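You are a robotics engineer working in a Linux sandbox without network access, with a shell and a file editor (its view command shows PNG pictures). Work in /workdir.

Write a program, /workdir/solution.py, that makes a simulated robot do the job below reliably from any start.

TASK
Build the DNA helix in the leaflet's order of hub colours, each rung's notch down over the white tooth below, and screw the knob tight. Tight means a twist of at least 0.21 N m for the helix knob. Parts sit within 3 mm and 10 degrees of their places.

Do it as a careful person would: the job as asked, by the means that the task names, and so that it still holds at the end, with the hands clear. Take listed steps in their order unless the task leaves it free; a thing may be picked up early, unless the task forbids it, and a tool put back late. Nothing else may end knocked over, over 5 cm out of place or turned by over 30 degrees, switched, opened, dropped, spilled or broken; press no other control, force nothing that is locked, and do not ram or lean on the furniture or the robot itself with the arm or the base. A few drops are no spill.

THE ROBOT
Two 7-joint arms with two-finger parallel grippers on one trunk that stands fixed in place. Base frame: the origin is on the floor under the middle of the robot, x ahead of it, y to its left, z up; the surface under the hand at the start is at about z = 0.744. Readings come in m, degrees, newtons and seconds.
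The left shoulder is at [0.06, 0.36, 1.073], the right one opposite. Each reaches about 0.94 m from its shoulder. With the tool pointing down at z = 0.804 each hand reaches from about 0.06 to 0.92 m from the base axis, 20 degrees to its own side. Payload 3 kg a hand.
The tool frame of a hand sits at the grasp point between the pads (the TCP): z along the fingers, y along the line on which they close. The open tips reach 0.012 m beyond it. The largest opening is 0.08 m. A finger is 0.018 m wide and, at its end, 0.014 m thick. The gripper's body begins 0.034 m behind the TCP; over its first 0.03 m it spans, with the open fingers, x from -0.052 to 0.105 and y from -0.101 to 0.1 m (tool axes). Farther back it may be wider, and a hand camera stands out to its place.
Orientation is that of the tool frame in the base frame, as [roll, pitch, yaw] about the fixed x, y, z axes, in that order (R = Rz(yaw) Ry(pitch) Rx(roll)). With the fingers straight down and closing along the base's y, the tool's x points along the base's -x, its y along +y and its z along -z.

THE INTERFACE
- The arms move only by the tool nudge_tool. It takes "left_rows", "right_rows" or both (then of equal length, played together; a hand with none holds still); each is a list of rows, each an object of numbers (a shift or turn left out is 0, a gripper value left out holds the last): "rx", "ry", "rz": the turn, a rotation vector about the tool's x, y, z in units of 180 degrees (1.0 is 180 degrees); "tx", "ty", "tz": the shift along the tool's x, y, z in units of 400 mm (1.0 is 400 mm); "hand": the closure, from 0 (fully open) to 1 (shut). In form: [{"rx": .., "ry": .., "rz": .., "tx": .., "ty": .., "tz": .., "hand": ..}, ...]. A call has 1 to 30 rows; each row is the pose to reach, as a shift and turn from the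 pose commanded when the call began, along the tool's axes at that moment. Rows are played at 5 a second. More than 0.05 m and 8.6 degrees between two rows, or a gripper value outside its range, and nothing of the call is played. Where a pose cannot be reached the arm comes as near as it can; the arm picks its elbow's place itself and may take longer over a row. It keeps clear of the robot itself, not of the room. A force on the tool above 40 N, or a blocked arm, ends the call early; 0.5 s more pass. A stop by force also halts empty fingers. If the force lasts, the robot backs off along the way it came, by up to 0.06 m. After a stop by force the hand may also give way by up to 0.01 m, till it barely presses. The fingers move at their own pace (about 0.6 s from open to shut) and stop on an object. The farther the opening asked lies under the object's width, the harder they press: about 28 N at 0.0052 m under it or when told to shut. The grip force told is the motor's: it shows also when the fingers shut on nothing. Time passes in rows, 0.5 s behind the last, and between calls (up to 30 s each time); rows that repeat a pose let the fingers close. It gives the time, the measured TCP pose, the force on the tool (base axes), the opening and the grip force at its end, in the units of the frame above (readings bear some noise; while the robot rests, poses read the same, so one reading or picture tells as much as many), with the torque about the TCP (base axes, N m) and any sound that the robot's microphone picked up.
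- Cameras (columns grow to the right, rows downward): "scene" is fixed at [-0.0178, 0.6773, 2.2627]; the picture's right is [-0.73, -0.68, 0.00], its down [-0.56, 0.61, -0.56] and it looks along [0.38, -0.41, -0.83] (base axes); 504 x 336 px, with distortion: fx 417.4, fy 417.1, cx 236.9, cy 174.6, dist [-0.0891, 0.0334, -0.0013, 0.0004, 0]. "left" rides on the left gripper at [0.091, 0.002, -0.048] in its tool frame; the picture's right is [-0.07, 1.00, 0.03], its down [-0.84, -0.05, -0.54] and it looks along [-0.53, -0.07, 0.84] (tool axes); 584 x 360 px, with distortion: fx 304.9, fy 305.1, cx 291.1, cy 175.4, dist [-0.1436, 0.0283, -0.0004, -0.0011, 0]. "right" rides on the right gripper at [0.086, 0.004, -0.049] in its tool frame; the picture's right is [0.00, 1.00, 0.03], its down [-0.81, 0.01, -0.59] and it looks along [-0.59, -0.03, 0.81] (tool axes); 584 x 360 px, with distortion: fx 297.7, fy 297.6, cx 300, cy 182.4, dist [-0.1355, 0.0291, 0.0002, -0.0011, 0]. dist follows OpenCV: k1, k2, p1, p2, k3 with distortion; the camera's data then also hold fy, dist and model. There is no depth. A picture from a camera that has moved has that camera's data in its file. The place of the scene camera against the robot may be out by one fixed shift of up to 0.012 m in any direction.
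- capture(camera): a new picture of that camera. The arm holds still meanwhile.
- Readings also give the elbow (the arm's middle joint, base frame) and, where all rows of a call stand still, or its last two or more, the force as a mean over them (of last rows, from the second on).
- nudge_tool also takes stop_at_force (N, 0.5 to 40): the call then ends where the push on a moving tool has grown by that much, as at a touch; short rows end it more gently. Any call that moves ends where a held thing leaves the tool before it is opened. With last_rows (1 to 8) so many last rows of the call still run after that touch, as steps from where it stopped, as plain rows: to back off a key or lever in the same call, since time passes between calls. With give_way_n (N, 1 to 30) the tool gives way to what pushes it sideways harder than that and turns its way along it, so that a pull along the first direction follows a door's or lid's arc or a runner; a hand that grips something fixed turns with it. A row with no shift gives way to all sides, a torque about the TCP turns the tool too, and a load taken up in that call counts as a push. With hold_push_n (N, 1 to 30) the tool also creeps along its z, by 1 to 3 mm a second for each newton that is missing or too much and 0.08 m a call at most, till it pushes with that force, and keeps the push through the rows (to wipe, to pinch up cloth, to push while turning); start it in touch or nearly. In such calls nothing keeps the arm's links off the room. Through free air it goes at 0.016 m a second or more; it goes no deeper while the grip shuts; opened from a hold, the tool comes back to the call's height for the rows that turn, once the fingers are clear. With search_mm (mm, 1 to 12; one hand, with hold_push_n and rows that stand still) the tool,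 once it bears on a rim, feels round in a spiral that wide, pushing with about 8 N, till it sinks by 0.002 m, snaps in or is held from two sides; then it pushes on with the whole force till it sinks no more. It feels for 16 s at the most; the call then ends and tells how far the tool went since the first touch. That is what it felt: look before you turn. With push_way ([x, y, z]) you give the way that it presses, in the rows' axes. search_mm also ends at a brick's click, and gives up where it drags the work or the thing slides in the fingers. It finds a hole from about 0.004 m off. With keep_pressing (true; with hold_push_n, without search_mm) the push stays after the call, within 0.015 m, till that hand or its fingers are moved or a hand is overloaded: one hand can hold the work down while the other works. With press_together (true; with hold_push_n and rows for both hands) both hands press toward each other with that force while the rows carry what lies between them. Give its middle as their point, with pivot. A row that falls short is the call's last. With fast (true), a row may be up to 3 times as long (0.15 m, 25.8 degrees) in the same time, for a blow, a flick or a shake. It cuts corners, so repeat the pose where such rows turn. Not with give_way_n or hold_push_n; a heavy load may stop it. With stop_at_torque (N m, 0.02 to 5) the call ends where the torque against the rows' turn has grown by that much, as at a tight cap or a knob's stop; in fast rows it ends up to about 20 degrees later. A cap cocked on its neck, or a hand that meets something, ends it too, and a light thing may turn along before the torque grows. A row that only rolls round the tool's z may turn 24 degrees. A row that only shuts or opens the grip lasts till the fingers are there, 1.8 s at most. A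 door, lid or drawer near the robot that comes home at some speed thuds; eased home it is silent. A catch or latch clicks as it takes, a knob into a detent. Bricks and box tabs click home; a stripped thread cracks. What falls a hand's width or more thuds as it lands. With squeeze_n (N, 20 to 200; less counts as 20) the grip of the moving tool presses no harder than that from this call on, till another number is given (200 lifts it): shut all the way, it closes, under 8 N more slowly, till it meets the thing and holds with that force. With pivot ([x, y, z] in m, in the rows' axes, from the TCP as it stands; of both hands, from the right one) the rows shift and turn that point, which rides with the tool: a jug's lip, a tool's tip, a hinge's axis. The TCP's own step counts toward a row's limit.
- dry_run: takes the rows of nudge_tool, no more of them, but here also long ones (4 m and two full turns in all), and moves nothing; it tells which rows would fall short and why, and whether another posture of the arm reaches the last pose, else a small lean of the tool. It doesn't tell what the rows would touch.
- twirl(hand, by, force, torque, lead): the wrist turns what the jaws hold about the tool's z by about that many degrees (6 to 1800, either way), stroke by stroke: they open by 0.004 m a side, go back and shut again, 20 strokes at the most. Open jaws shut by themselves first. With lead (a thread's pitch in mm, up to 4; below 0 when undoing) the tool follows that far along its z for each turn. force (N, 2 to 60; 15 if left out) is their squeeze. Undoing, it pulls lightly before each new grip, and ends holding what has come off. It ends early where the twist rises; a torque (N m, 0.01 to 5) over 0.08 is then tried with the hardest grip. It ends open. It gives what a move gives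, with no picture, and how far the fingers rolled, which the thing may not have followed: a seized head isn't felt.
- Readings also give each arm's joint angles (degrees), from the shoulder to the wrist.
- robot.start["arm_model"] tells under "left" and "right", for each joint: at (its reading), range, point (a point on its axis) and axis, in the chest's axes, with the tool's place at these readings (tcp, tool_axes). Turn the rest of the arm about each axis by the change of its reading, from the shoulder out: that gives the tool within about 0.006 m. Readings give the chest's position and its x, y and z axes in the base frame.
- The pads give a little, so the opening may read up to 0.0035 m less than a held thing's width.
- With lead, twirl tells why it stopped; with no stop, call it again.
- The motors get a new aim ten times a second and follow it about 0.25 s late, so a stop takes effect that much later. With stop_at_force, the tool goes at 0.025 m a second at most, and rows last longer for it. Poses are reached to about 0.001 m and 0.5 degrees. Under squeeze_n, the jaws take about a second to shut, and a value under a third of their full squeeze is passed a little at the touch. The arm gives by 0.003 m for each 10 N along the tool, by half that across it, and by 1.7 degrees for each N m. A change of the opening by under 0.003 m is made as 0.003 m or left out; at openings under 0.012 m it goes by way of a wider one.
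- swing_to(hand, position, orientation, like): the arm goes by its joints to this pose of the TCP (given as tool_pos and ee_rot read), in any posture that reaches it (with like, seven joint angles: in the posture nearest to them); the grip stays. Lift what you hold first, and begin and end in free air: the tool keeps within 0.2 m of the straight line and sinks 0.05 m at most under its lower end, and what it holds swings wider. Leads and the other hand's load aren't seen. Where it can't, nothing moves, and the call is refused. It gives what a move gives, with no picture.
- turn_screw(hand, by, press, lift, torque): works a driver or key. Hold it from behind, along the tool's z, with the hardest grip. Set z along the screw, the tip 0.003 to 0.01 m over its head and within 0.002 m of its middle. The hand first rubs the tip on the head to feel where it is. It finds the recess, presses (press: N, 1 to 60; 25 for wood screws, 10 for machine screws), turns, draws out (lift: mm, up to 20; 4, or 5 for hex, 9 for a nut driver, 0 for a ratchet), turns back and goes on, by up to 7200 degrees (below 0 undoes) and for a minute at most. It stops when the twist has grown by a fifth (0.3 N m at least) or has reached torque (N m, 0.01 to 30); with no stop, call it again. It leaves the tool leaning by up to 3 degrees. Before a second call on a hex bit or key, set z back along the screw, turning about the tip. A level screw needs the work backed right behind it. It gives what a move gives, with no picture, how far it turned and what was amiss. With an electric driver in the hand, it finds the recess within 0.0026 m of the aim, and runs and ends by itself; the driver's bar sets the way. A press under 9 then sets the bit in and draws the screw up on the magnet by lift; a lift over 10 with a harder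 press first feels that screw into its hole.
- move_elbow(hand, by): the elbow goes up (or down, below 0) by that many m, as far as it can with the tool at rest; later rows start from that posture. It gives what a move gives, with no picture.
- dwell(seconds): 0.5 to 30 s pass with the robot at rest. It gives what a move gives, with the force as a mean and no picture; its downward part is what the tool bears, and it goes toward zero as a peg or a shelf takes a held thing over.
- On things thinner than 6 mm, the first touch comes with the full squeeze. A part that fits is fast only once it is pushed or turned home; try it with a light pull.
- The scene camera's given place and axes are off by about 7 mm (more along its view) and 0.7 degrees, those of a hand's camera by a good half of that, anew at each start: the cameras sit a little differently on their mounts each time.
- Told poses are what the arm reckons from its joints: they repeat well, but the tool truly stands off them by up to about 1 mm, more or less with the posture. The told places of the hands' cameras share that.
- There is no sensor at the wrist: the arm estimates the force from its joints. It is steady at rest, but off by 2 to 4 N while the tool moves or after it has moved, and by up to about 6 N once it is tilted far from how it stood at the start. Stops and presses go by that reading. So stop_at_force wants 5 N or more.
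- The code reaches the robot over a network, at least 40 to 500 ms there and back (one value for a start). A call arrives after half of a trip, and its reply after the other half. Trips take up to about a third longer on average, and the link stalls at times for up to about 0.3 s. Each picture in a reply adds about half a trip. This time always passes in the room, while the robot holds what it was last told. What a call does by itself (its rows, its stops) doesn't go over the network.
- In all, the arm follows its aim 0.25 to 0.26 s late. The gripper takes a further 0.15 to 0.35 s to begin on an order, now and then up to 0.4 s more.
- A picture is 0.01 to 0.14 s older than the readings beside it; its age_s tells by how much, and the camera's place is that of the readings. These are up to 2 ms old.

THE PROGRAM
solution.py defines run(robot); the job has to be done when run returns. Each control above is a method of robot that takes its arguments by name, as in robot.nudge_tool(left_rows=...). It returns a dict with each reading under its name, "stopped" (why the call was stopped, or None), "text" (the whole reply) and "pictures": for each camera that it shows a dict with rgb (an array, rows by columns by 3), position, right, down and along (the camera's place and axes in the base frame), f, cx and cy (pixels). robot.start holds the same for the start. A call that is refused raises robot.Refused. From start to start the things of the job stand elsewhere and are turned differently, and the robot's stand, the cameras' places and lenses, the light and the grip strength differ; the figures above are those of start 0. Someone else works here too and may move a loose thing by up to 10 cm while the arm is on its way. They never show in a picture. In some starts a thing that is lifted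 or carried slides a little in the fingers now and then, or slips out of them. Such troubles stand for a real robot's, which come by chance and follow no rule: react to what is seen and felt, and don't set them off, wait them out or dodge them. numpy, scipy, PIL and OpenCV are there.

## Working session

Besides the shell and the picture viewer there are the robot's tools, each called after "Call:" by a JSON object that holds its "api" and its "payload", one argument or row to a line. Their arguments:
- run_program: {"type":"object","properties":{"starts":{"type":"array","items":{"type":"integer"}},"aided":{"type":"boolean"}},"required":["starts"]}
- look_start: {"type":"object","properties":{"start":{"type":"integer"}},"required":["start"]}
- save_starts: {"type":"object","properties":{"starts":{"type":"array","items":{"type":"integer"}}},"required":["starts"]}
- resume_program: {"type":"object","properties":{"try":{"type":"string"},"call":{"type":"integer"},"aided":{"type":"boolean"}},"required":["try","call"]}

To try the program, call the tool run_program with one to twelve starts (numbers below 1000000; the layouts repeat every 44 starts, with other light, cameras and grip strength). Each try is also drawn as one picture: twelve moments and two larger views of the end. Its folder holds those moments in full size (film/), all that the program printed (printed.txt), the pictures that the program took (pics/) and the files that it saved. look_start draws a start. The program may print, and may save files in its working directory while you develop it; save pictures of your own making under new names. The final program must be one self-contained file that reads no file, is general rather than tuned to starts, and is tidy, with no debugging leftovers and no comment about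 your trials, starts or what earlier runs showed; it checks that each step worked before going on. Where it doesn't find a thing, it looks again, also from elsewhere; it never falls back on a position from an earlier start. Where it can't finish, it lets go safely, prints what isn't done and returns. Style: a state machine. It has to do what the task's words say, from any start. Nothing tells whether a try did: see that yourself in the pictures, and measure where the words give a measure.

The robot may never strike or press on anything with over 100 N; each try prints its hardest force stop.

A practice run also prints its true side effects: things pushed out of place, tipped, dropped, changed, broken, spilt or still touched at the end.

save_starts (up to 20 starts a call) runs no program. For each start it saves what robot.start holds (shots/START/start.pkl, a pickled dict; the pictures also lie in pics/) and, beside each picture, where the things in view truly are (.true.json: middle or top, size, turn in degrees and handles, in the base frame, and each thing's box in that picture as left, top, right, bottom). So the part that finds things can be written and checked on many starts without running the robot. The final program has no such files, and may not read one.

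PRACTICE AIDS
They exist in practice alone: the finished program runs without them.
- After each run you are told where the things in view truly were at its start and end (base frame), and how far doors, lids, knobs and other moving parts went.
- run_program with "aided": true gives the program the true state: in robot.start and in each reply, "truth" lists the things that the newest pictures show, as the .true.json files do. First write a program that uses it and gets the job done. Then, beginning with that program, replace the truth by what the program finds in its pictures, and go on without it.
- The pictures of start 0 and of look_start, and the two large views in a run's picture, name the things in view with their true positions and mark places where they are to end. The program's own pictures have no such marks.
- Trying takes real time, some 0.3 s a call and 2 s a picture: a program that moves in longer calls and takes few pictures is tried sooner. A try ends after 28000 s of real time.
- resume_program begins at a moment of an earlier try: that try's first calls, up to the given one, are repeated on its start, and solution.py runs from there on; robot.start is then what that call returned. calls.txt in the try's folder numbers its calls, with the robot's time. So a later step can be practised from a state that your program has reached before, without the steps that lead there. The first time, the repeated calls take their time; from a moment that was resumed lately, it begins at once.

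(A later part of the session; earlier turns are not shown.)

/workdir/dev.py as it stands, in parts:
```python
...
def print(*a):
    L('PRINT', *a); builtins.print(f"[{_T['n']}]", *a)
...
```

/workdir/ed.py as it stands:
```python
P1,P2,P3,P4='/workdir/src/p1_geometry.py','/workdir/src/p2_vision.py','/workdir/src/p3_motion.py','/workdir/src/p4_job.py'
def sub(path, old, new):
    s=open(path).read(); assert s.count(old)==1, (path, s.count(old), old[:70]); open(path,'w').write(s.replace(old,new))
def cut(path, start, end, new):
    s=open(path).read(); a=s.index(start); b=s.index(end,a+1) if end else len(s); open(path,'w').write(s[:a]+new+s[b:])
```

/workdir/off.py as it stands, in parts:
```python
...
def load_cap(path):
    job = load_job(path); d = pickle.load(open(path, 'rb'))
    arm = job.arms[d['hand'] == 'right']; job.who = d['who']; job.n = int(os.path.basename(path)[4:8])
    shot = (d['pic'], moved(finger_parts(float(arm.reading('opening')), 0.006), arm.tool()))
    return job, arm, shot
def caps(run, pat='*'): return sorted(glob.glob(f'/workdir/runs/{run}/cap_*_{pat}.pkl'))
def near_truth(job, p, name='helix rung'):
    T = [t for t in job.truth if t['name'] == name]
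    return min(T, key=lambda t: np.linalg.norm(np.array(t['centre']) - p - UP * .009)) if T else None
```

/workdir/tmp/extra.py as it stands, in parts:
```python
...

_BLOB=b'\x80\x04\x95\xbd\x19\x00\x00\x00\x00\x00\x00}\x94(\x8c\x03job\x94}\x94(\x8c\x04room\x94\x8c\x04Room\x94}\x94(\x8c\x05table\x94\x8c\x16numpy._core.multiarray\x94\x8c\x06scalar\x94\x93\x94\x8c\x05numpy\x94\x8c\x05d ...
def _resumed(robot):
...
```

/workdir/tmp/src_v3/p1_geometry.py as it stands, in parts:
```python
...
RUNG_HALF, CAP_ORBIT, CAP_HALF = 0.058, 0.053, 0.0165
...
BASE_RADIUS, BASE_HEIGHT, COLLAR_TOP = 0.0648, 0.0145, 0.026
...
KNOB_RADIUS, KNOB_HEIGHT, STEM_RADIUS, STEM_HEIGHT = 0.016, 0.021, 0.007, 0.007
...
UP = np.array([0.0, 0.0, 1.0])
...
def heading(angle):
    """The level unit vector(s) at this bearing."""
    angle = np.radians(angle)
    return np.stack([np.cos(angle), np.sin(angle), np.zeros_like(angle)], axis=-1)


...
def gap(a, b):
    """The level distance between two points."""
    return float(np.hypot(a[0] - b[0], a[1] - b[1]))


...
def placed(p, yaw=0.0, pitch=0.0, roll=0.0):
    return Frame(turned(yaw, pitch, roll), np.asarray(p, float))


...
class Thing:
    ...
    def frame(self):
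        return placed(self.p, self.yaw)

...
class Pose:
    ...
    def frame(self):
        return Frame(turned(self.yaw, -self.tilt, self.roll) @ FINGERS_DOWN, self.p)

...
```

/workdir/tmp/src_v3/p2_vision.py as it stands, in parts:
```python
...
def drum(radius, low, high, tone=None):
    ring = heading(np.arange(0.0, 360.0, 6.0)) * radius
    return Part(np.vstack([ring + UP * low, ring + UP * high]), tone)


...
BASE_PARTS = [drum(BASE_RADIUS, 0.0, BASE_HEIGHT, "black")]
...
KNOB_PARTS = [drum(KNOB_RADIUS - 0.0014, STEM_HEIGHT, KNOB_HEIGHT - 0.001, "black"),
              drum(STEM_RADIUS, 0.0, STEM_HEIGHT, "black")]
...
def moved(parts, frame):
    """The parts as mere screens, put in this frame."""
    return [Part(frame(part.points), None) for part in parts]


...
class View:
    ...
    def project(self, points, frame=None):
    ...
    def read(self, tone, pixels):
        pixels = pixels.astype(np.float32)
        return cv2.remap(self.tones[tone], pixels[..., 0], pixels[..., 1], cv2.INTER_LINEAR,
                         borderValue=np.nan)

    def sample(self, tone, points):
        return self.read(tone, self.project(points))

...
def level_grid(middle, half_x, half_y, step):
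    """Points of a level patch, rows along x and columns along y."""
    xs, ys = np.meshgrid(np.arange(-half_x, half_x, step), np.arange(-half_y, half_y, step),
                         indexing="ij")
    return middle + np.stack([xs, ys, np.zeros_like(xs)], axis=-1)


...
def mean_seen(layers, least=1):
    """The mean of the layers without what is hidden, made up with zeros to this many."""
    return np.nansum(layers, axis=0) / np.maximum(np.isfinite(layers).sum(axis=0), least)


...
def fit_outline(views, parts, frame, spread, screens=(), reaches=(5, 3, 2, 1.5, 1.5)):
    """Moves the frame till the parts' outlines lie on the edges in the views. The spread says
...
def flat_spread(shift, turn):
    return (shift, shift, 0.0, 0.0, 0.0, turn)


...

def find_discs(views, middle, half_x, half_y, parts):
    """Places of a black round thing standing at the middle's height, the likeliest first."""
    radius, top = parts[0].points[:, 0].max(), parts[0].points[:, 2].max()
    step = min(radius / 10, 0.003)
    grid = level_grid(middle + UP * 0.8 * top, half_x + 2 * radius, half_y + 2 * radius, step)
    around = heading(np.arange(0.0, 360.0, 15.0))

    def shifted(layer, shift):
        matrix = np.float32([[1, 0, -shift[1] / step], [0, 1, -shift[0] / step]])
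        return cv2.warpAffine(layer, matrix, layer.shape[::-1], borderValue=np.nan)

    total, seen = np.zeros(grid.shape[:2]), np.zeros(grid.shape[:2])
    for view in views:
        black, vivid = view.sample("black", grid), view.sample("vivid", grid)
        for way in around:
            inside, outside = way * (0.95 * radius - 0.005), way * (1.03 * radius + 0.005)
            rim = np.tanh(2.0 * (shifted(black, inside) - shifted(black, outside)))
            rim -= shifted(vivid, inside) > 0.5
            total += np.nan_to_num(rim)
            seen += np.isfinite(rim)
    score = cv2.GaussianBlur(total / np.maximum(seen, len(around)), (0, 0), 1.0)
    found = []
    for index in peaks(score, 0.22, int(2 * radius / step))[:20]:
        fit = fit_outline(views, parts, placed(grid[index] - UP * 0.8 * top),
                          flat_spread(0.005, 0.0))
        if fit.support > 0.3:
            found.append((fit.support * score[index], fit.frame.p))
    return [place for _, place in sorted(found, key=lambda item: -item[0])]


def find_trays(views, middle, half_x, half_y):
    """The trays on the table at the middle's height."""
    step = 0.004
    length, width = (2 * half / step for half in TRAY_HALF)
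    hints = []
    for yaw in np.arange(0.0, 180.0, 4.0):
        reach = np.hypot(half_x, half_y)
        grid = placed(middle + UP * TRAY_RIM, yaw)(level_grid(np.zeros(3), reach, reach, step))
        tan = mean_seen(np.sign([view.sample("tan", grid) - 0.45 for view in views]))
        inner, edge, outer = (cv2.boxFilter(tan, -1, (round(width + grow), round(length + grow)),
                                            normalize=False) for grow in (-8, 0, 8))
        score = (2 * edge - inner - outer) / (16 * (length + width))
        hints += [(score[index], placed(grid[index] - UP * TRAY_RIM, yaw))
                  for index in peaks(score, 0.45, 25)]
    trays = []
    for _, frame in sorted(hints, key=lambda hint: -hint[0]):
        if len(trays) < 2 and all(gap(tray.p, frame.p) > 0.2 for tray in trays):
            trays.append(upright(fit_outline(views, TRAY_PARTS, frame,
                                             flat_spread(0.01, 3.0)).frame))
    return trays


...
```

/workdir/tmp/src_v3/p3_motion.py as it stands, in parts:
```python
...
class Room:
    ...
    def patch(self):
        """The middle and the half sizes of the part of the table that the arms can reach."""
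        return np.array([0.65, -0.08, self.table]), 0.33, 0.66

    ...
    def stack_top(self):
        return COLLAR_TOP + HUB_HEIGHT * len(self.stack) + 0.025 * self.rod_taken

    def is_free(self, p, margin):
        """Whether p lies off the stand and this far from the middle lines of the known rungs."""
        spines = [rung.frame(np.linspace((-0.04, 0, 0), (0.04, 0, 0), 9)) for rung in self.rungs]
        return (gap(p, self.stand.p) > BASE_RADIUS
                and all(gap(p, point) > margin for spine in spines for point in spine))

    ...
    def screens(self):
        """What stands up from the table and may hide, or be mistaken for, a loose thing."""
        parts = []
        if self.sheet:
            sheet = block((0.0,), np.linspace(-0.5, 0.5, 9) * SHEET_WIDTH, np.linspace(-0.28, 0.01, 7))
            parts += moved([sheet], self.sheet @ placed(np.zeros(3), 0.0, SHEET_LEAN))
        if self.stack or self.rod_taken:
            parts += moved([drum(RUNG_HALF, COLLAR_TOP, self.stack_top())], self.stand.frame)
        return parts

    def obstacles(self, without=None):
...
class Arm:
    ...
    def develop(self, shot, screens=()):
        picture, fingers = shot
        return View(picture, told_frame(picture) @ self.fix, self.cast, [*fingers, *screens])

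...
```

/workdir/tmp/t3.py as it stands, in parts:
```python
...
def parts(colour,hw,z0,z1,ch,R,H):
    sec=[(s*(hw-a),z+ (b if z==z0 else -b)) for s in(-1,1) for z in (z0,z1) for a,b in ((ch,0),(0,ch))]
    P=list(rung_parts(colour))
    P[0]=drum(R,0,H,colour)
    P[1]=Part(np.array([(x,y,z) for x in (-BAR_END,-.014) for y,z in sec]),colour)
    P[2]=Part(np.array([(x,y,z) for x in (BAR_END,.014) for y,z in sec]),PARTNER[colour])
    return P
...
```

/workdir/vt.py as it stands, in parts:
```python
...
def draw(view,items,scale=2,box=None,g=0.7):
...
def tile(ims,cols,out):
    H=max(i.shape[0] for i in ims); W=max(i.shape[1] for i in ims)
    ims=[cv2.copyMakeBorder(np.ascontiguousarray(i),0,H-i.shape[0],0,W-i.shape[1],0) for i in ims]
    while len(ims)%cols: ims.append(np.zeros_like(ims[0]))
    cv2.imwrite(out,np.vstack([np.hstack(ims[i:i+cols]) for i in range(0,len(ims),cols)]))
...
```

```bash
cd /workdir && grep -n "stock\|PRINT" runs/021_start24/log.txt | grep -v "on at" | cut -c1-175 | head -24; cat > tmp/k1.py <<'E'
exec(open('/workdir/off.py').read())
run=sys.argv[1]; a,b=int(sys.argv[2]),int(sys.argv[3])
ims=[]
for f in caps(run):
    if not a<=int(os.path.basename(f)[4:8])<=b: continue
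    job,arm,shot=load_cap(f); v=arm.develop(shot,job.room.screens())
    k=job.room.knob
    ims.append(draw(v,[(k.frame,KNOB_PARTS,())] if k else [],1)); print(os.path.basename(f),k and k.p)
tile(ims[:9],3,'/workdir/tmp/k.png')
E
```

```text
16:[14 13s] stock False 0 rungs 0 trays; stand None knob None true [0.796, -0.584, 0.75] yaw 114.0 tilt 0 z [0.74, 0.761]
31:[28 27s] stock True 10 rungs 2 trays; stand [ 0.6863 -0.2697  0.744 ] knob [ 0.9118 -0.2477  0.744 ] true [0.796, -0.584, 0.75] yaw 114.0 tilt 0 z [0.74, 0.761]
100:[91 134s] stock True 10 rungs 2 trays; stand [ 0.6863 -0.2697  0.7402] knob [ 0.9963 -0.2446  0.7402] true [0.796, -0.584, 0.75] yaw 114.0 tilt 0 z [0.74, 0.761]
110:[97 143s] PRINT The leaflet's order: red, blue, green, yellow, yellow, red, green, blue, red, yellow
124:[109 155s] stock False 10 rungs 2 trays; stand [ 0.6863 -0.2697  0.7402] knob None true [0.796, -0.584, 0.75] yaw 114.0 tilt 0 z [0.74, 0.761]
137:[121 170s] stock True 10 rungs 2 trays; stand [ 0.69   -0.2732  0.7402] knob [ 0.9845 -0.0199  0.7402] true [0.796, -0.584, 0.75] yaw 114.0 tilt 0 z [0.74, 0.761]
866:[687 1139s] PRINT FETCH: the knob is not where it was
884:[702 1158s] stock True 0 rungs 2 trays; stand [ 0.6894 -0.2732  0.7402] knob [ 0.7201 -0.2087  0.7402] true [0.796, -0.584, 0.75] yaw 114.0 tilt 0 z [0.74, 0.761]
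892:[708 1168s] PRINT FETCH: the knob is not where it was
911:[724 1190s] stock True 0 rungs 2 trays; stand [ 0.6894 -0.2732  0.7402] knob [ 0.7813 -0.5622  0.7402] true [0.796, -0.584, 0.75] yaw 114.0 tilt 0 z [0.74, 0.761]
922:[733 1206s] PRINT FETCH: the knob is not where it was
941:[749 1228s] stock True 0 rungs 2 trays; stand [ 0.6894 -0.2732  0.7402] knob [ 0.7515 -0.372   0.7402] true [0.796, -0.584, 0.75] yaw 114.0 tilt 0 z [0.74, 0.761]
949:[755 1238s] PRINT FETCH: the knob is not where it was
968:[771 1259s] stock True 0 rungs 2 trays; stand [ 0.6894 -0.2732  0.7402] knob [ 0.7216 -0.2151  0.7402] true [0.796, -0.584, 0.75] yaw 114.0 tilt 0 z [0.74, 0.761]
976:[777 1269s] PRINT FETCH: the knob is not where it was
995:[793 1291s] stock False 0 rungs 2 trays; stand [ 0.6894 -0.2732  0.7402] knob None true [0.796, -0.584, 0.75] yaw 114.0 tilt 0 z [0.74, 0.761]
1008:[805 1305s] stock False 0 rungs 2 trays; stand [ 0.6894 -0.2732  0.7402] knob None true [0.796, -0.584, 0.75] yaw 114.0 tilt 0 z [0.74, 0.761]
1021:[817 1318s] stock False 0 rungs 2 trays; stand [ 0.6894 -0.2732  0.7402] knob None true [0.796, -0.584, 0.75] yaw 114.0 tilt 0 z [0.74, 0.761]
1040:[834 1345s] PRINT knob 0.2247191011235955 267 [-0.0015 -0.0011  0.0028]
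1041:[834 1345s] PRINT CHECK_KNOB: the knob is not on the rod
1059:[849 1363s] stock False 0 rungs 2 trays; stand [ 0.6894 -0.2732  0.7402] knob None true [0.796, -0.584, 0.75] yaw 114.0 tilt 0 z [0.74, 0.761]
1072:[861 1377s] stock False 0 rungs 2 trays; stand [ 0.6894 -0.2732  0.7402] knob None true [0.796, -0.584, 0.75] yaw 114.0 tilt 0 z [0.74, 0.761]
1085:[873 1390s] stock False 0 rungs 2 trays; stand [ 0.6894 -0.2732  0.7402] knob None true [0.796, -0.584, 0.75] yaw 114.0 tilt 0 z [0.74, 0.761]
1103:[889 1416s] PRINT knob 0.21235521235521235 259 [0.0004 0.0008 0.0005]
```

```bash
cd /workdir && python tmp/k1.py 021_start24 711 733 && ls shots/24/pics
```

```text
cap_0715_survey_left.pkl [ 0.7201 -0.2087  0.7402]
cap_0718_survey_left.pkl [ 0.7201 -0.2087  0.7402]
cap_0721_survey_right.pkl [ 0.7201 -0.2087  0.7402]
cap_0724_survey_right.pkl [ 0.7201 -0.2087  0.7402]
cap_0727_fetch_right.pkl [ 0.7813 -0.5622  0.7402]
cap_0730_fetch_right.pkl [ 0.7813 -0.5622  0.7402]
cap_0733_fetch_right.pkl [ 0.7813 -0.5622  0.7402]
000_left.json
000_left.png
000_left.true.json
000_right.json
000_right.png
000_right.true.json
000_scene.json
000_scene.png
000_scene.true.json
```

View /workdir/tmp/k.png

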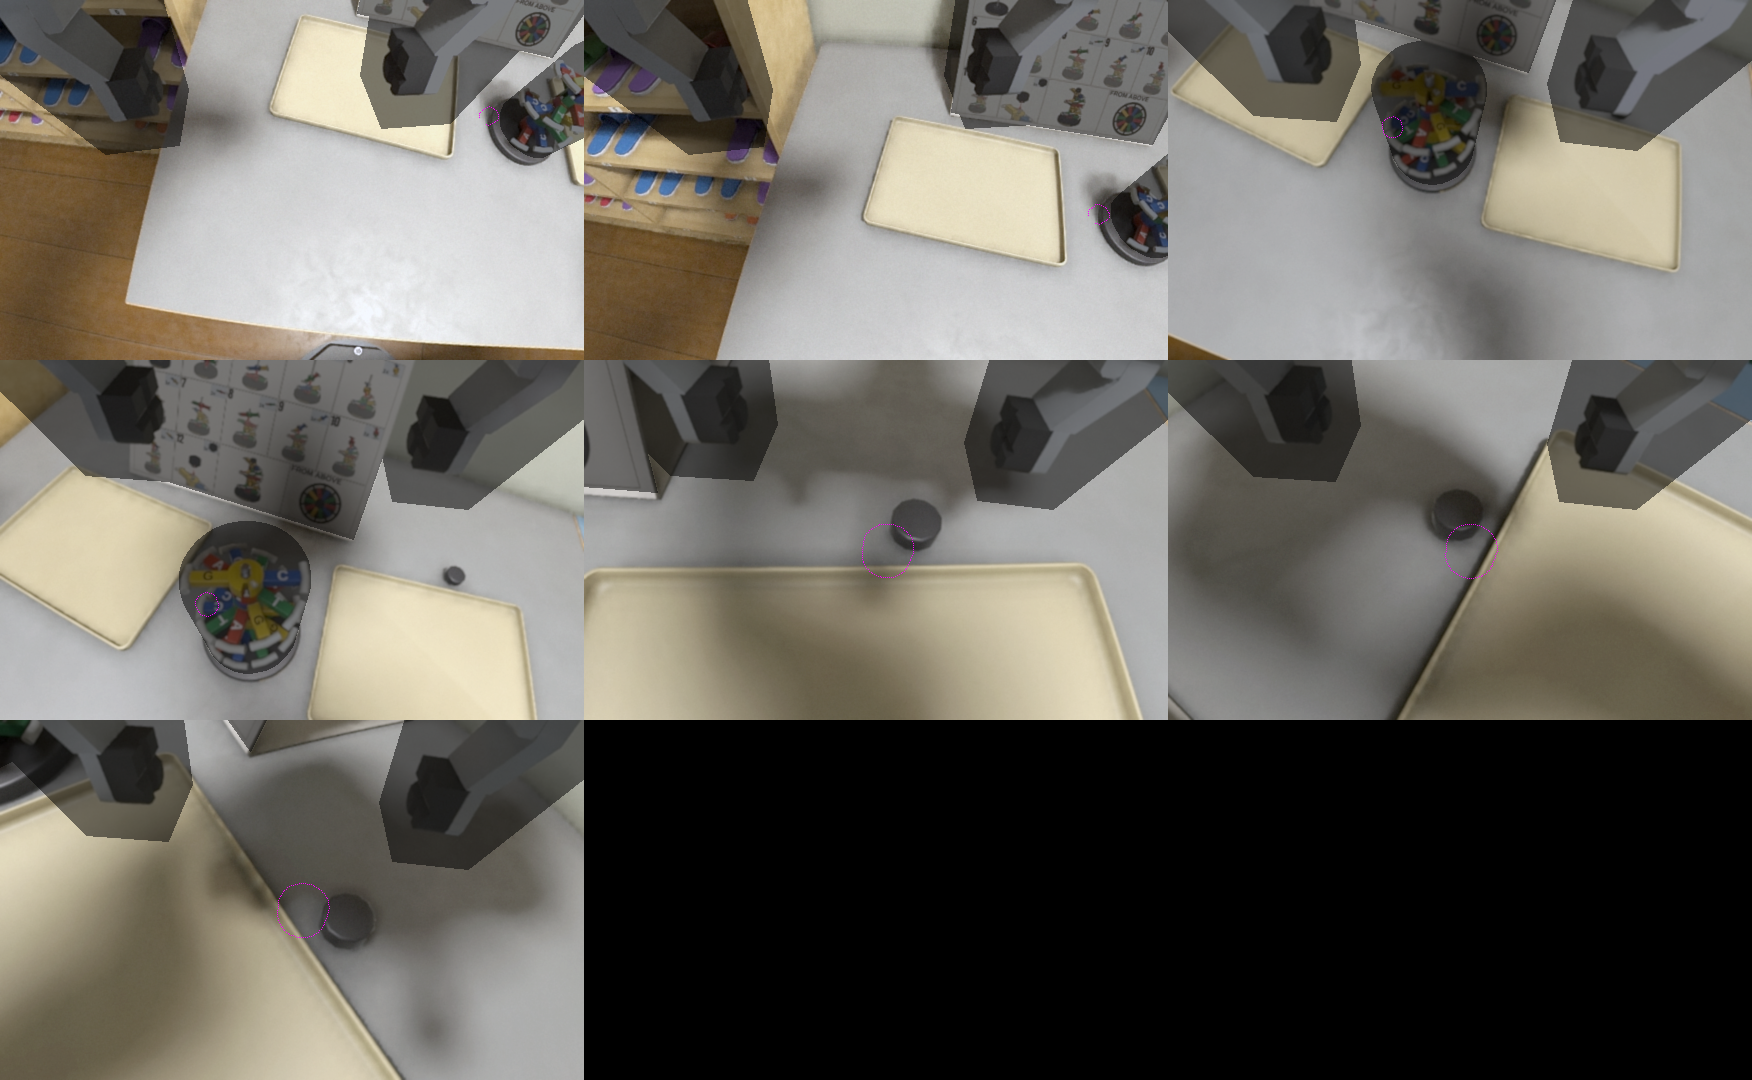

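```bash
cd /workdir && cat > tmp/k2.py <<'E'
exec(open('/workdir/off.py').read())
views=[]
for f in caps('021_start24'):
    if 711<=int(os.path.basename(f)[4:8])<=724:
        job,arm,shot=load_cap(f); views.append(arm.develop(shot,job.room.screens()))
p=np.array([0.796,-0.584,0.7402])
print([v.project(p+UP*.016) for v in views])
for vs in (views,views[3:]):
    print(find_discs(vs,job.room.patch()[0]+UP*.002,.33,.66,KNOB_PARTS))
    print(fit_outline(vs,KNOB_PARTS,placed(p),flat_spread(.005,0)))
v=views[3]
for t in 'black','vivid','dark': print(t,v.sample(t,(p+UP*.016+np.linspace(-.03,.03,13)[:,None]*heading(90))[None]))
print(v.rgb[145,130], arm.cast, [t.p for t in job.room.trays])
E
python tmp/k2.py
```

```text
[array([-44.6052, 281.6935]), array([-67.2146, 199.4193]), array([129.3984, 249.5179]), array([128.1593, 143.7588])]
[array([ 0.66  , -0.3165,  0.7422]), array([ 0.743 , -0.2432,  0.7422]), array([ 0.6384, -0.2633,  0.7422]), array([ 0.7812, -0.5622,  0.7422]), array([0.8785, 0.5233, 0.7422]), array([0.8881, 0.5733, 0.7422]), array([0.9136, 0.3339, 0.7422]), array([0.3844, 0.0669, 0.7422])]
Fit(frame=Frame(R=array([[1., 0., 0.],
       [0., 1., 0.],
       [0., 0., 1.]]), p=array([ 0.7965, -0.5839,  0.7402])), support=np.float64(1.0), seen=28)
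[array([ 0.7812, -0.5622,  0.7422]), array([ 0.6616, -0.3175,  0.7422]), array([ 0.8567, -0.3554,  0.7422]), array([ 0.6437, -0.2472,  0.7422]), array([ 0.9213, -0.0442,  0.7422])]
Fit(frame=Frame(R=array([[1., 0., 0.],
       [0., 1., 0.],
       [0., 0., 1.]]), p=array([ 0.7965, -0.5839,  0.7402])), support=np.float64(1.0), seen=28)
black [[-12.373  -12.36   -12.1099 -10.4951 -10.3215 -10.3983 -10.419  -10.4951 -10.4724  -9.6795 -10.5416 -11.7984 -12.1254]]
vivid [[0.0026 0.004  0.0063 0.0124 0.0254 0.0304 0.0358 0.0266 0.0258 0.0179 0.0245 0.0058 0.0034]]
dark [[-12.3725 -12.3594 -12.1099 -10.4742 -10.3215 -10.3983 -10.419  -10.4951 -10.4724  -9.6528 -10.4933 -11.7875 -12.1193]]
[56.4545 55.5497 57.0887] [1.0097 1.0441 0.9459] [array([ 0.6639, -0.5226,  0.7402]), array([ 0.8077, -0.0069,  0.7402])]
```

```bash
cd /workdir && cat >> tmp/k2.py <<'E'
real=fit_outline
def fit_outline(vs,parts,fr,sp,*a,**k):
    r=real(vs,parts,fr,sp,*a,**k); print('start',fr.p,'->',r.frame.p,round(r.support,2),r.seen); return r
rp=peaks
def peaks(s,f,a):
    r=rp(s,f,a); print([round(s[i],2) for i in r][:20]); return r
find_discs(views,job.room.patch()[0]+UP*.002,.33,.66,KNOB_PARTS)
E
python tmp/k2.py | tail -21
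```

```text
[np.float64(0.87), np.float64(0.81), np.float64(0.76), np.float64(0.73), np.float64(0.71), np.float64(0.65), np.float64(0.64), np.float64(0.61), np.float64(0.56), np.float64(0.52), np.float64(0.52), np.float64(0.5), np.float64(0.49), np.float64(0.46), np.float64(0.45), np.float64(0.45), np.float64(0.45), np.float64(0.44), np.float64(0.44), np.float64(0.43)]
start [ 0.7814 -0.5648  0.7422] -> [ 0.7812 -0.5622  0.7422] 0.32 31
start [ 0.7419 -0.2436  0.7422] -> [ 0.743  -0.2432  0.7422] 0.44 27
start [ 0.7215 -0.2115  0.7422] -> [ 0.7199 -0.2116  0.7422] 0.29 38
start [ 0.9741 -0.0129  0.7422] -> [ 0.9729 -0.0147  0.7422] 0.06 16
start [ 0.6573 -0.321   0.7422] -> [ 0.66   -0.3165  0.7422] 0.61 23
start [ 0.6339 -0.2626  0.7422] -> [ 0.6384 -0.2633  0.7422] 0.53 49
start [0.8806 0.5244 0.7422] -> [0.8785 0.5233 0.7422] 0.35 23
start [0.8295 0.3287 0.7422] -> [0.8291 0.3307 0.7422] 0.27 30
start [0.9142 0.3302 0.7422] -> [0.9136 0.3339 0.7422] 0.35 26
start [0.869  0.482  0.7422] -> [0.8684 0.482  0.7422] 0.25 24
start [ 0.9332 -0.0173  0.7422] -> [ 0.9345 -0.0189  0.7422] 0.12 24
start [ 0.7609 -0.3765  0.7422] -> [ 0.7596 -0.3721  0.7422] 0.22 65
start [0.3857 0.0688 0.7422] -> [0.3844 0.0669 0.7422] 0.35 26
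start [0.7127 0.0966 0.7422] -> [0.7076 0.0968 0.7422] 0.15 104
start [0.8909 0.5711 0.7422] -> [0.8881 0.5733 0.7422] 0.45 22
start [0.723  0.1229 0.7422] -> [0.7188 0.1255 0.7422] 0.11 93
start [0.7288 0.1389 0.7422] -> [0.725  0.1408 0.7422] 0.12 89
start [ 0.6485 -0.0728  0.7422] -> [ 0.6442 -0.0714  0.7422] 0.13 141
start [ 0.6675 -0.2305  0.7422] -> [ 0.668  -0.2325  0.7422] 0.21 19
start [ 0.5288 -0.5882  0.7422] -> [ 0.525  -0.5874  0.7422] 0.09 35
```

```bash
cd /workdir && cat > tmp/k3.py <<'E'
exec(open('/workdir/tmp/k2.py').read().split("p=np.array")[0])
p=np.array([0.796,-0.584,0.7422])
rp=peaks
def peaks(s,f,a):
    print(s.shape, s.dtype); 
    if s.shape[0]<100: print((s[::4,::4]*10).round().astype(int))
    else:
        g=level_grid(job.room.patch()[0],.33+.0292,.66+.0292,.00146); i=np.unravel_index(np.argmin(np.linalg.norm(g-p,axis=2)),s.shape); print((s[i[0]-20:i[0]+21:4,i[1]-20:i[1]+21:4]*10).round().astype(int))
    return rp(s,f,a)
print(find_discs(views,p,.0,.0,KNOB_PARTS))
find_discs(views,job.room.patch()[0]+UP*.002,.33,.66,KNOB_PARTS)
g=level_grid(p+UP*.016,.04,.04,.005)
for v in views[2:]: print(np.nan_to_num((v.sample('black',g)+13)*10).astype(int))
E
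python tmp/k3.py
```

```text
(40, 40) float64
[[ 0 -1 -2 -2 -2 -2 -2 -2 -2 -3]
 [-1 -2 -2 -2 -1  0  2  3  1 -1]
 [-2 -2 -3 -1  1  1  2  3  4  2]
 [-2 -3 -2  1  2  3  5  3  3  4]
 [-3 -3  1  3  4  6  8  5  4  5]
 [-2 -2  2  5  6  6  7  4  3  4]
 [-2 -2  2  5  7  6  5  3  2  1]
 [-2 -2  1  3  5  4  3  1  0 -2]
 [-2 -2 -2  1  2  1  0 -1 -3 -3]
 [-1 -2 -2 -2 -2 -2 -3 -3 -3 -2]]
[array([ 0.7951, -0.5822,  0.7422])]
(493, 945) float64
[[ 2  2  1  1  0  0 -1 -1 -2 -2 -2]
 [ 2  1  1  1  1  3  5  6  4  1  0]
 [ 0  0  0  1  3  4  5  7  8  6  2]
 [-2 -2 -1  3  3  4  6  6  8  8  4]
 [-2 -3  1  3  4  6  8  7  6  7  3]
 [-2 -2  2  5  6  6  7  6  5  5  0]
 [-2 -2  3  6  7  6  5  4  4  2 -2]
 [-2 -2  1  4  5  4  3  3  1 -2 -2]
 [-2 -2 -2  1  2  1  1 -1 -2 -3 -2]
 [-1 -2 -2 -2 -2 -2 -3 -3 -2 -2 -2]
 [ 0 -1 -2 -2 -2 -2 -2 -2 -2 -1 -1]]
[[0 0 0 0 0 0 0 0 0 0 0 0 0 0 0 0]
 [0 0 0 0 0 0 0 0 0 0 0 0 0 0 0 0]
 [0 0 0 0 0 0 0 0 0 0 0 0 0 0 0 0]
 [0 0 0 0 0 0 0 0 0 0 0 0 0 0 0 0]
 [0 0 0 0 0 0 0 0 0 0 0 0 0 0 0 0]
 [0 0 0 0 0 0 0 0 0 0 0 0 0 0 0 0]
 [0 0 0 0 0 0 0 0 0 0 0 0 0 0 0 0]
 [0 0 0 0 0 0 0 0 0 0 0 0 0 0 0 0]
 [0 0 0 0 0 0 0 0 0 0 0 0 0 0 0 0]
 [0 0 0 0 0 0 0 0 0 0 0 0 0 0 0 0]
 [0 0 0 0 0 0 0 0 0 0 0 0 0 0 0 0]
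 [0 0 0 0 0 0 0 0 0 0 0 0 0 0 0 0]
 [0 0 0 0 0 0 0 0 0 0 0 0 0 0 0 0]
 [0 0 0 0 0 0 0 0 0 0 0 0 0 0 0 0]
 [0 0 0 0 0 0 0 0 0 0 0 0 0 0 0 0]
 [0 0 0 0 0 0 0 0 0 0 0 0 0 0 0 0]]
[[ 0  0  0  0  0  0  0  0  0 -1 -1 -2 -2 -2 -2 -2]
 [ 4  3  2  1  0  0  0  1  1  1  1  0  0 -1 -1 -1]
 [ 6  6  6  7  7  5  5  3  2  2  1  0  0  0  1  1]
 [ 6  6  6  7  7  8  8  9 10 11 10  9  6  3  2  1]
 [ 5  5  6  6  7  8  8  9 12 17 19 18 14 12 10  9]
 [ 5  5  6  6  7  7  8 16 28 33 35 33 21 13 10  9]
 [ 5  6  6  6  7  8 17 25 23 20 26 36 30 16 10  8]
 [ 5  5  5  6  6 14 26 26 25 23 22 32 31 15  9  8]
 [ 5  6  6  6  7 21 26 26 25 25 24 31 27 13  8  7]
 [ 5  6  6  6  7 19 26 26 25 25 25 26 18  9  7  6]
 [ 5  6  5  5  6 13 24 26 26 26 21 15 12  7  7  6]
 [ 5  6  5  6  6  7 12 18 20 15  8  8  7  7  6  6]
 [ 6  6  5  5  5  6  6  7  7  6  7  7  6  6  6  6]
 [ 6  5  5  6  6  6  6  6  6  6  6  6  6  6  6  6]
 [ 6  6  6  6  5  5  6  6  6  6  6  6  6  6  6  6]
 [ 6  6  6  6  6  6  6  6  6  6  6  6  6  6  6  6]]
```

```bash
cd /workdir && cat ed.py && python - <<'E'
from ed import *
cut(P2,'def find_discs(','def find_trays(','''def find_discs(views, middle, half_x, half_y, parts):
    """Places of a black round thing standing at the middle's height, the likeliest first."""
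    radius, level = parts[0].points[:, 0].max(), 0.7 * parts[0].points[:, 2].max()
    step, beyond = 0.003, radius + 0.011
    grid = level_grid(middle + UP * level, half_x, half_y, step)
    disc = cv2.getStructuringElement(cv2.MORPH_ELLIPSE, (2 * int(radius / step) + 1,) * 2)
    scores = []
    for view in views:
        black = view.sample("black", grid) - 3.0 * (view.sample("vivid", grid) > 0.5)
        seen, total = (cv2.filter2D(np.float32(layer), -1, disc / disc.sum())
                       for layer in (np.isfinite(black), np.nan_to_num(black)))
        inside = total / np.where(seen > 0.6, seen, np.nan)
        rim = np.array([inside - view.sample("black", grid + way * beyond)
                        for way in heading(np.arange(0.0, 360.0, 30.0))])
        scores.append(np.sort(rim, axis=0)[2:7].mean(axis=0))
    score = cv2.GaussianBlur(mean_seen(scores), (0, 0), 1.0)
    found = []
    for index in peaks(score, 0.3, int(2 * radius / step))[:15]:
        fit = fit_outline(views, parts, placed(grid[index] - UP * level), flat_spread(0.005, 0.0),
                          reaches=(7, 5, 3, 2, 1.5))
        print('   cand', fit.frame.p, round(score[index], 2), round(fit.support, 2), fit.seen, round(gap(fit.frame.p, grid[index]) * 1000)) if globals().get('VERB') and fit.support > 0.3 else 0
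        if fit.support > 0.3:
            found.append((fit.support * score[index], fit.frame.p))
    return [place for _, place in sorted(found, key=lambda item: -item[0])]


''')
E
cat > tmp/k4.py <<'E'
exec(open('/workdir/off.py').read())
def groups(run):
    g=[]
    for f in caps(run):
        if '_survey_' in f:
            g.append(f)
            if len(g)==4: yield g; g=[]
        else: g=[]
real=fit_outline; C=[]
def fit_outline(vs,parts,fr,sp,*a,**k):
    r=real(vs,parts,fr,sp,*a,**k); l=sys._getframe(1).f_locals; C.append((r.frame.p,l['score'][l['index']],r.support,r.seen,gap(fr.p,r.frame.p))); return r
for run in sys.argv[1:]:
    G=list(groups(run))
    for g in G[:1]+G[2:7:2]:
        views=[];raw=[]
        for f in g:
            job,arm,shot=load_cap(f); views.append(arm.develop(shot,job.room.screens())); raw.append(arm.develop(shot))
        out=f'{run} {job.n:4d}'
        for name,vs,args in (('helix knob',views,(job.room.patch()[0]+UP*.002,.33,.66,KNOB_PARTS)),('helix stand',raw,(job.room.patch()[0],.2,.4,BASE_PARTS))):
            C.clear(); t0=time.time(); find_discs(vs,*args); t=near_truth(job,np.zeros(3),name)
            f=lambda c:'%.2f/%.2f/%d/%.0f'%(c[1],c[2],c[3],c[4]*1000)
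            good=[c for c in C if gap(c[0],t['centre'])<.012]; bad=sorted([c for c in C if gap(c[0],t['centre'])>=.012],key=lambda c:-c[1]*c[2])
            out+=f' | {name[6:]} {f(good[0]) if good else "MISS z%.2f"%t["centre"][2]} false {" ".join(f(c) for c in bad[:2])}'
        print(out)
E
python tmp/k4.py 021_start24 021_start2 021_start3 021_start25
```

```text
P1,P2,P3,P4='/workdir/src/p1_geometry.py','/workdir/src/p2_vision.py','/workdir/src/p3_motion.py','/workdir/src/p4_job.py'
def sub(path, old, new):
    s=open(path).read(); assert s.count(old)==1, (path, s.count(old), old[:70]); open(path,'w').write(s.replace(old,new))
def cut(path, start, end, new):
    s=open(path).read(); a=s.index(start); b=s.index(end,a+1) if end else len(s); open(path,'w').write(s[:a]+new+s[b:])
021_start24   14 | knob 1.82/0.89/28/5 false 1.63/0.41/70/2 1.13/0.43/21/6 | stand 1.16/0.30/487/5 false 0.39/0.19/228/10 0.44/0.07/265/9
021_start24   91 | knob 1.78/0.96/28/5 false 1.74/0.33/70/1 1.23/0.38/26/2 | stand 1.41/0.87/484/6 false 0.38/0.17/243/14 0.50/0.03/209/3
021_start24  121 | knob MISS z0.75 false 1.13/0.35/17/5 1.00/0.36/14/12 | stand 1.42/0.77/486/5 false 0.33/0.15/136/10 0.34/0.12/372/14
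021_start24  724 | knob 1.79/0.93/28/6 false 1.28/0.54/28/1 1.32/0.39/54/6 | stand MISS z0.83 false 0.35/0.06/388/4 0.47/0.03/204/5
021_start2   14 | knob 1.79/0.70/83/1 false 1.22/0.47/17/5 1.72/0.30/66/2 | stand 1.60/0.46/494/1 false 0.66/0.15/336/4 0.52/0.03/285/4
021_start2   97 | knob 2.09/0.91/86/2 false 0.77/0.19/27/4 0.33/0.28/123/5 | stand 1.65/0.83/496/2 false 0.74/0.18/351/3
021_start2  475 | knob 2.06/0.92/87/2 false 2.08/0.46/37/5 2.08/0.28/29/7 | stand 0.46/0.62/509/1 false 0.71/0.19/342/2
021_start2  697 | knob 2.05/0.92/86/2 false 1.98/0.57/37/5 1.25/0.50/20/11 | stand MISS z0.83 false 0.82/0.19/331/6
021_start3   14 | knob 1.73/0.56/62/4 false 1.30/0.57/23/0 1.28/0.36/50/3 | stand 1.68/0.66/362/5 false 
021_start3   98 | knob 2.24/0.85/62/1 false 1.38/0.39/23/6 0.69/0.61/18/2 | stand 1.71/0.82/368/4 false 0.56/0.17/331/4
021_start3 1050 | knob MISS z0.93 false 1.22/0.55/31/4 1.16/0.49/47/8 | stand MISS z0.84 false 0.34/0.19/323/1 0.34/0.15/471/4
021_start3 1104 | knob MISS z0.93 false 1.18/0.62/32/5 1.34/0.48/23/3 | stand MISS z0.84 false 0.34/0.17/470/3 0.34/0.16/322/4
021_start25   14 | knob 1.81/0.97/61/1 false 1.65/0.45/60/1 0.70/0.55/11/2 | stand 1.17/0.66/410/2 false 
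021_start25  100 | knob 1.92/0.98/61/2 false 2.16/0.60/20/2 0.47/0.33/30/2 | stand 1.33/0.89/399/2 false 0.33/0.09/228/3
```

```bash
cd /workdir && python - <<'E'
from ed import *
cut(P2,'def find_discs(','def find_trays(','''def best_fitting(views, parts, hints, support):
    """Of the hints (score, place), the places where this round thing fits, the best first."""
    fits = [(score, fit_outline(views, parts, placed(place), flat_spread(0.005, 0.0),
                                reaches=(7, 5, 3, 2, 1.5))) for score, place in hints[:15]]
    fits.sort(key=lambda item: -item[0] * item[1].support ** 2)
    return [fit.frame.p for _, fit in fits if fit.support > support]


def find_stands(views, middle, half_x, half_y):
    """Places of the stand's base, which is known by its dark rim, the likeliest first."""
    grid = level_grid(middle, half_x, half_y, 0.004)
    rims = []
    for view, way in product(views, heading(np.arange(0.0, 360.0, 15.0))):
        inside, outside = (grid + UP * 0.8 * BASE_HEIGHT + way * (BASE_RADIUS + more)
                           for more in (-0.008, 0.007))
        rims.append(np.tanh(2.0 * (view.sample("black", inside) - view.sample("black", outside)))
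                    - (view.sample("vivid", inside) > 0.5))
    score = cv2.GaussianBlur(mean_seen(rims, 24), (0, 0), 0.8)
    hints = [(score[index], grid[index]) for index in peaks(score, 0.22, 31)]
    return best_fitting(views, BASE_PARTS, hints, 0.3)


def find_knobs(views, middle, half_x, half_y):
    """Places of the knob, a dark spot with light on most sides, the likeliest first."""
    grid, lift = level_grid(middle, half_x, half_y, 0.003), UP * 0.7 * KNOB_HEIGHT
    disc = cv2.getStructuringElement(cv2.MORPH_ELLIPSE, (9, 9))
    scores = []
    for view in views:
        black = view.sample("black", grid + lift) - 3.0 * (view.sample("vivid", grid + lift) > 0.5)
        seen, total = (cv2.filter2D(np.float32(layer), -1, disc / disc.sum())
                       for layer in (np.isfinite(black), np.nan_to_num(black)))
        around = [view.sample("black", grid + lift + way * (KNOB_RADIUS + 0.01))
                  for way in heading(np.arange(0.0, 360.0, 30.0))]
        contrast = total / np.where(seen > 0.6, seen, np.nan) - around
        scores.append(np.sort(contrast, axis=0)[2:7].mean(axis=0))
    score = cv2.GaussianBlur(mean_seen(scores), (0, 0), 1.0)
    hints = [(score[index], grid[index]) for index in peaks(score, 0.4, 9)]
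    return best_fitting(views, KNOB_PARTS, hints, 0.5)


''')
E
sed -i "s/find_discs(vs,\*args)/(find_knobs if 'knob' in name else find_stands)(vs,*args[:3])/; s/l=sys._getframe(1).f_locals; C.append((r.frame.p,l\['score'\]\[l\['index'\]\]/l=sys._getframe(1).f_locals; C.append((r.frame.p,l['score']/" tmp/k4.py && python tmp/k4.py 021_start24 021_start2 021_start3 | cut -d'|' -f1,3
cat > tmp/k5.py <<'E'
exec(open('/workdir/off.py').read())
real=fit_outline; C=[]
def fit_outline(vs,parts,fr,sp,*a,**k):
    r=real(vs,parts,fr,sp,*a,**k); l=sys._getframe(1).f_locals; C.append((r.frame.p,l['score'],r.support,r.seen,gap(fr.p,r.frame.p))); return r
for run in sys.argv[1:]:
    out=run; n=0
    for f in caps(run,'fetch_*'):
        job,arm,shot=load_cap(f)
        if len(job.room.stack)<10 or 'look_closely' not in job.who: continue
        n+=1
        if n>9: break
        C.clear(); find_knobs([arm.develop(shot,job.room.screens())],job.room.knob.p,.05,.05); t=near_truth(job,np.zeros(3),'helix knob')
        out+=' | '+' '.join('%.2f/%.2f/%d e%.0f'%(c[1],c[2],c[3],gap(c[0],t['centre'])*1000) for c in C if c[2]>.3 or gap(c[0],t['centre'])<.01)
    print(out)
E
python tmp/k5.py 021_start24 021_start2 021_start3 021_start25
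```

```text
021_start24   14 | stand 0.64/0.30/487/9 false 0.27/0.11/404/9 0.26/0.08/252/8
021_start24   91 | stand 0.78/0.87/484/6 false 0.29/0.04/201/0 0.31/0.00/161/0
021_start24  121 | stand 0.90/0.77/486/7 false 0.30/0.21/134/13 0.32/0.12/211/3
021_start24  724 | stand 0.33/0.67/483/13 false 0.24/0.23/407/10 0.25/0.06/202/1
021_start2   14 | stand 0.80/0.47/494/1 false 0.34/0.15/255/5 0.29/0.05/231/4
021_start2   97 | stand 0.88/0.80/496/3 false 0.39/0.18/261/2 0.24/0.26/352/7
021_start2  475 | stand 0.63/0.62/509/3 false 0.38/0.18/249/3 0.25/0.19/308/8
021_start2  697 | stand 0.26/0.47/510/0 false 0.40/0.18/258/6 0.26/0.21/307/8
021_start3   14 | stand 0.87/0.66/363/8 false 0.28/0.19/408/10 0.26/0.16/473/6
021_start3   98 | stand 0.92/0.81/368/5 false 0.38/0.22/331/1 0.45/0.18/406/4
021_start3 1050 | stand 0.34/0.58/446/7 false 0.37/0.15/309/7 0.23/0.10/398/9
021_start3 1104 | stand 0.34/0.58/438/7 false 0.37/0.13/315/3 0.23/0.11/398/8
021_start24 |  |  |  | 1.25/0.87/79 e0 | 1.28/0.86/78 e0 | 1.12/0.77/83 e0 |  |  | 1.06/0.30/33 e382
021_start2 | 1.50/0.88/69 e1 | 2.78/0.83/65 e1 | 1.28/0.70/69 e1 | 1.24/0.74/69 e1
021_start3 | 1.83/0.38/60 e8 0.63/0.33/52 e42 | 2.27/0.90/58 e1 0.49/0.30/63 e54 | 1.43/0.76/71 e0 0.73/0.42/69 e48 | 1.28/0.80/71 e1 |  |  |  |  | 0.52/0.62/47 e196
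021_start25 | 1.52/0.52/65 e3 | 2.17/0.81/43 e2 | 1.03/0.76/75 e0 | 1.10/0.81/74 e1
```

```bash
cd /workdir && python - <<'E'
from ed import *
cut(P2,'def find_stands(','def find_knobs(','''def find_stands(views, middle, half_x, half_y, stack):
    """Places of the stand, the likeliest first. It is known by the near half of its dark rim,
    which the stack (parts in the stand's frame) does not hide."""
    grid = level_grid(middle, half_x, half_y, 0.004)
    rims = []
    for view, way in product(views, heading(np.arange(0.0, 360.0, 15.0))):
        inside, outside = (grid + UP * 0.6 * BASE_HEIGHT + way * (BASE_RADIUS + more)
                           for more in (-0.003, 0.011))
        rim = np.tanh(view.sample("black", inside) - view.sample("black", outside))
        rim -= view.sample("vivid", inside) > 0.5
        rims.append(np.where((view.frame.p - inside) @ way > -0.03, rim, np.nan))
    score = cv2.GaussianBlur(mean_seen(rims, 16), (0, 0), 0.8)
    hints = [(score[index], grid[index]) for index in peaks(score, 0.22, 15)]
    return best_fitting(views, BASE_PARTS + stack, hints, 0.25)


''')
sub(P2,'KNOB_PARTS, hints, 0.5)','KNOB_PARTS, hints, 0.45)')
sub(P3,'''        if self.stack or self.rod_taken:
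            parts += moved([drum(RUNG_HALF, COLLAR_TOP, self.stack_top())], self.stand.frame)
        return parts
''','''        return parts + moved(self.stack_parts(), self.stand.frame)
''')
sub(P3,'''    def is_free(self''','''    def stack_parts(self):
        return [drum(RUNG_HALF, COLLAR_TOP, self.stack_top())] if self.stack else []

    def is_free(self''')
E
sed -i "s/(vs,\*args\[:3\])/(vs,*args[:3],*([] if 'knob' in name else [job.room.stack_parts()]))/; s/job.room.screens()/job.room.screens() if job.room.stand else []/" tmp/k4.py && python tmp/k4.py 021_start24 021_start2 021_start3 020_start2 020_start25| cut -d'|' -f1,3
```

```text
021_start24   14 | stand 0.67/0.30/486/4 false 0.29/0.08/463/5 0.23/0.09/279/2
021_start24   91 | stand 0.81/0.87/484/5 false 0.27/0.11/453/9 0.29/0.10/456/3
021_start24  121 | stand 0.85/0.77/486/5 false 0.30/0.11/402/7 0.28/0.11/453/6
021_start24  724 | stand 0.77/0.93/302/2 false 0.22/0.18/198/3 0.26/0.11/174/4
021_start2   14 | stand 0.82/0.47/494/1 false 0.26/0.25/232/3 0.23/0.16/273/6
021_start2   97 | stand 0.85/0.84/496/3 false 0.23/0.24/209/11 0.27/0.20/245/4
021_start2  475 | stand 0.85/0.71/300/5 false 0.28/0.23/177/7 0.26/0.23/284/5
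021_start2  697 | stand 0.86/0.64/299/1 false 0.29/0.21/178/10 0.25/0.15/281/7
021_start3   14 | stand 0.83/0.66/363/4 false 0.24/0.23/423/7
021_start3   98 | stand 0.87/0.81/368/2 false 0.27/0.21/403/8 0.26/0.20/423/8
021_start3 1050 | stand 0.84/0.65/277/2 false 0.25/0.14/222/3
021_start3 1104 | stand 0.85/0.66/270/2 false 0.25/0.14/227/3
020_start2   14 | stand 0.82/0.47/496/2 false 0.25/0.23/235/2
020_start2  111 | stand 0.83/0.58/490/2 false 0.23/0.25/209/12 0.24/0.22/324/10
020_start2  267 | stand 0.80/0.71/333/2 false 0.33/0.27/295/11 0.23/0.32/218/9
020_start2  312 | stand 0.86/0.76/330/3 false 0.27/0.24/175/5 0.23/0.22/248/12
020_start25   14 | stand 0.81/0.67/410/1 false 0.28/0.23/423/10 0.26/0.12/335/6
020_start25  113 | stand 0.77/0.78/401/4 false 0.24/0.15/397/2 0.27/0.13/327/7
020_start25  179 | stand 0.78/0.77/397/4 false 0.26/0.27/406/6 0.33/0.19/395/6
020_start25  244 | stand 0.78/0.67/398/4 false 0.24/0.27/406/7 0.33/0.19/396/5
```

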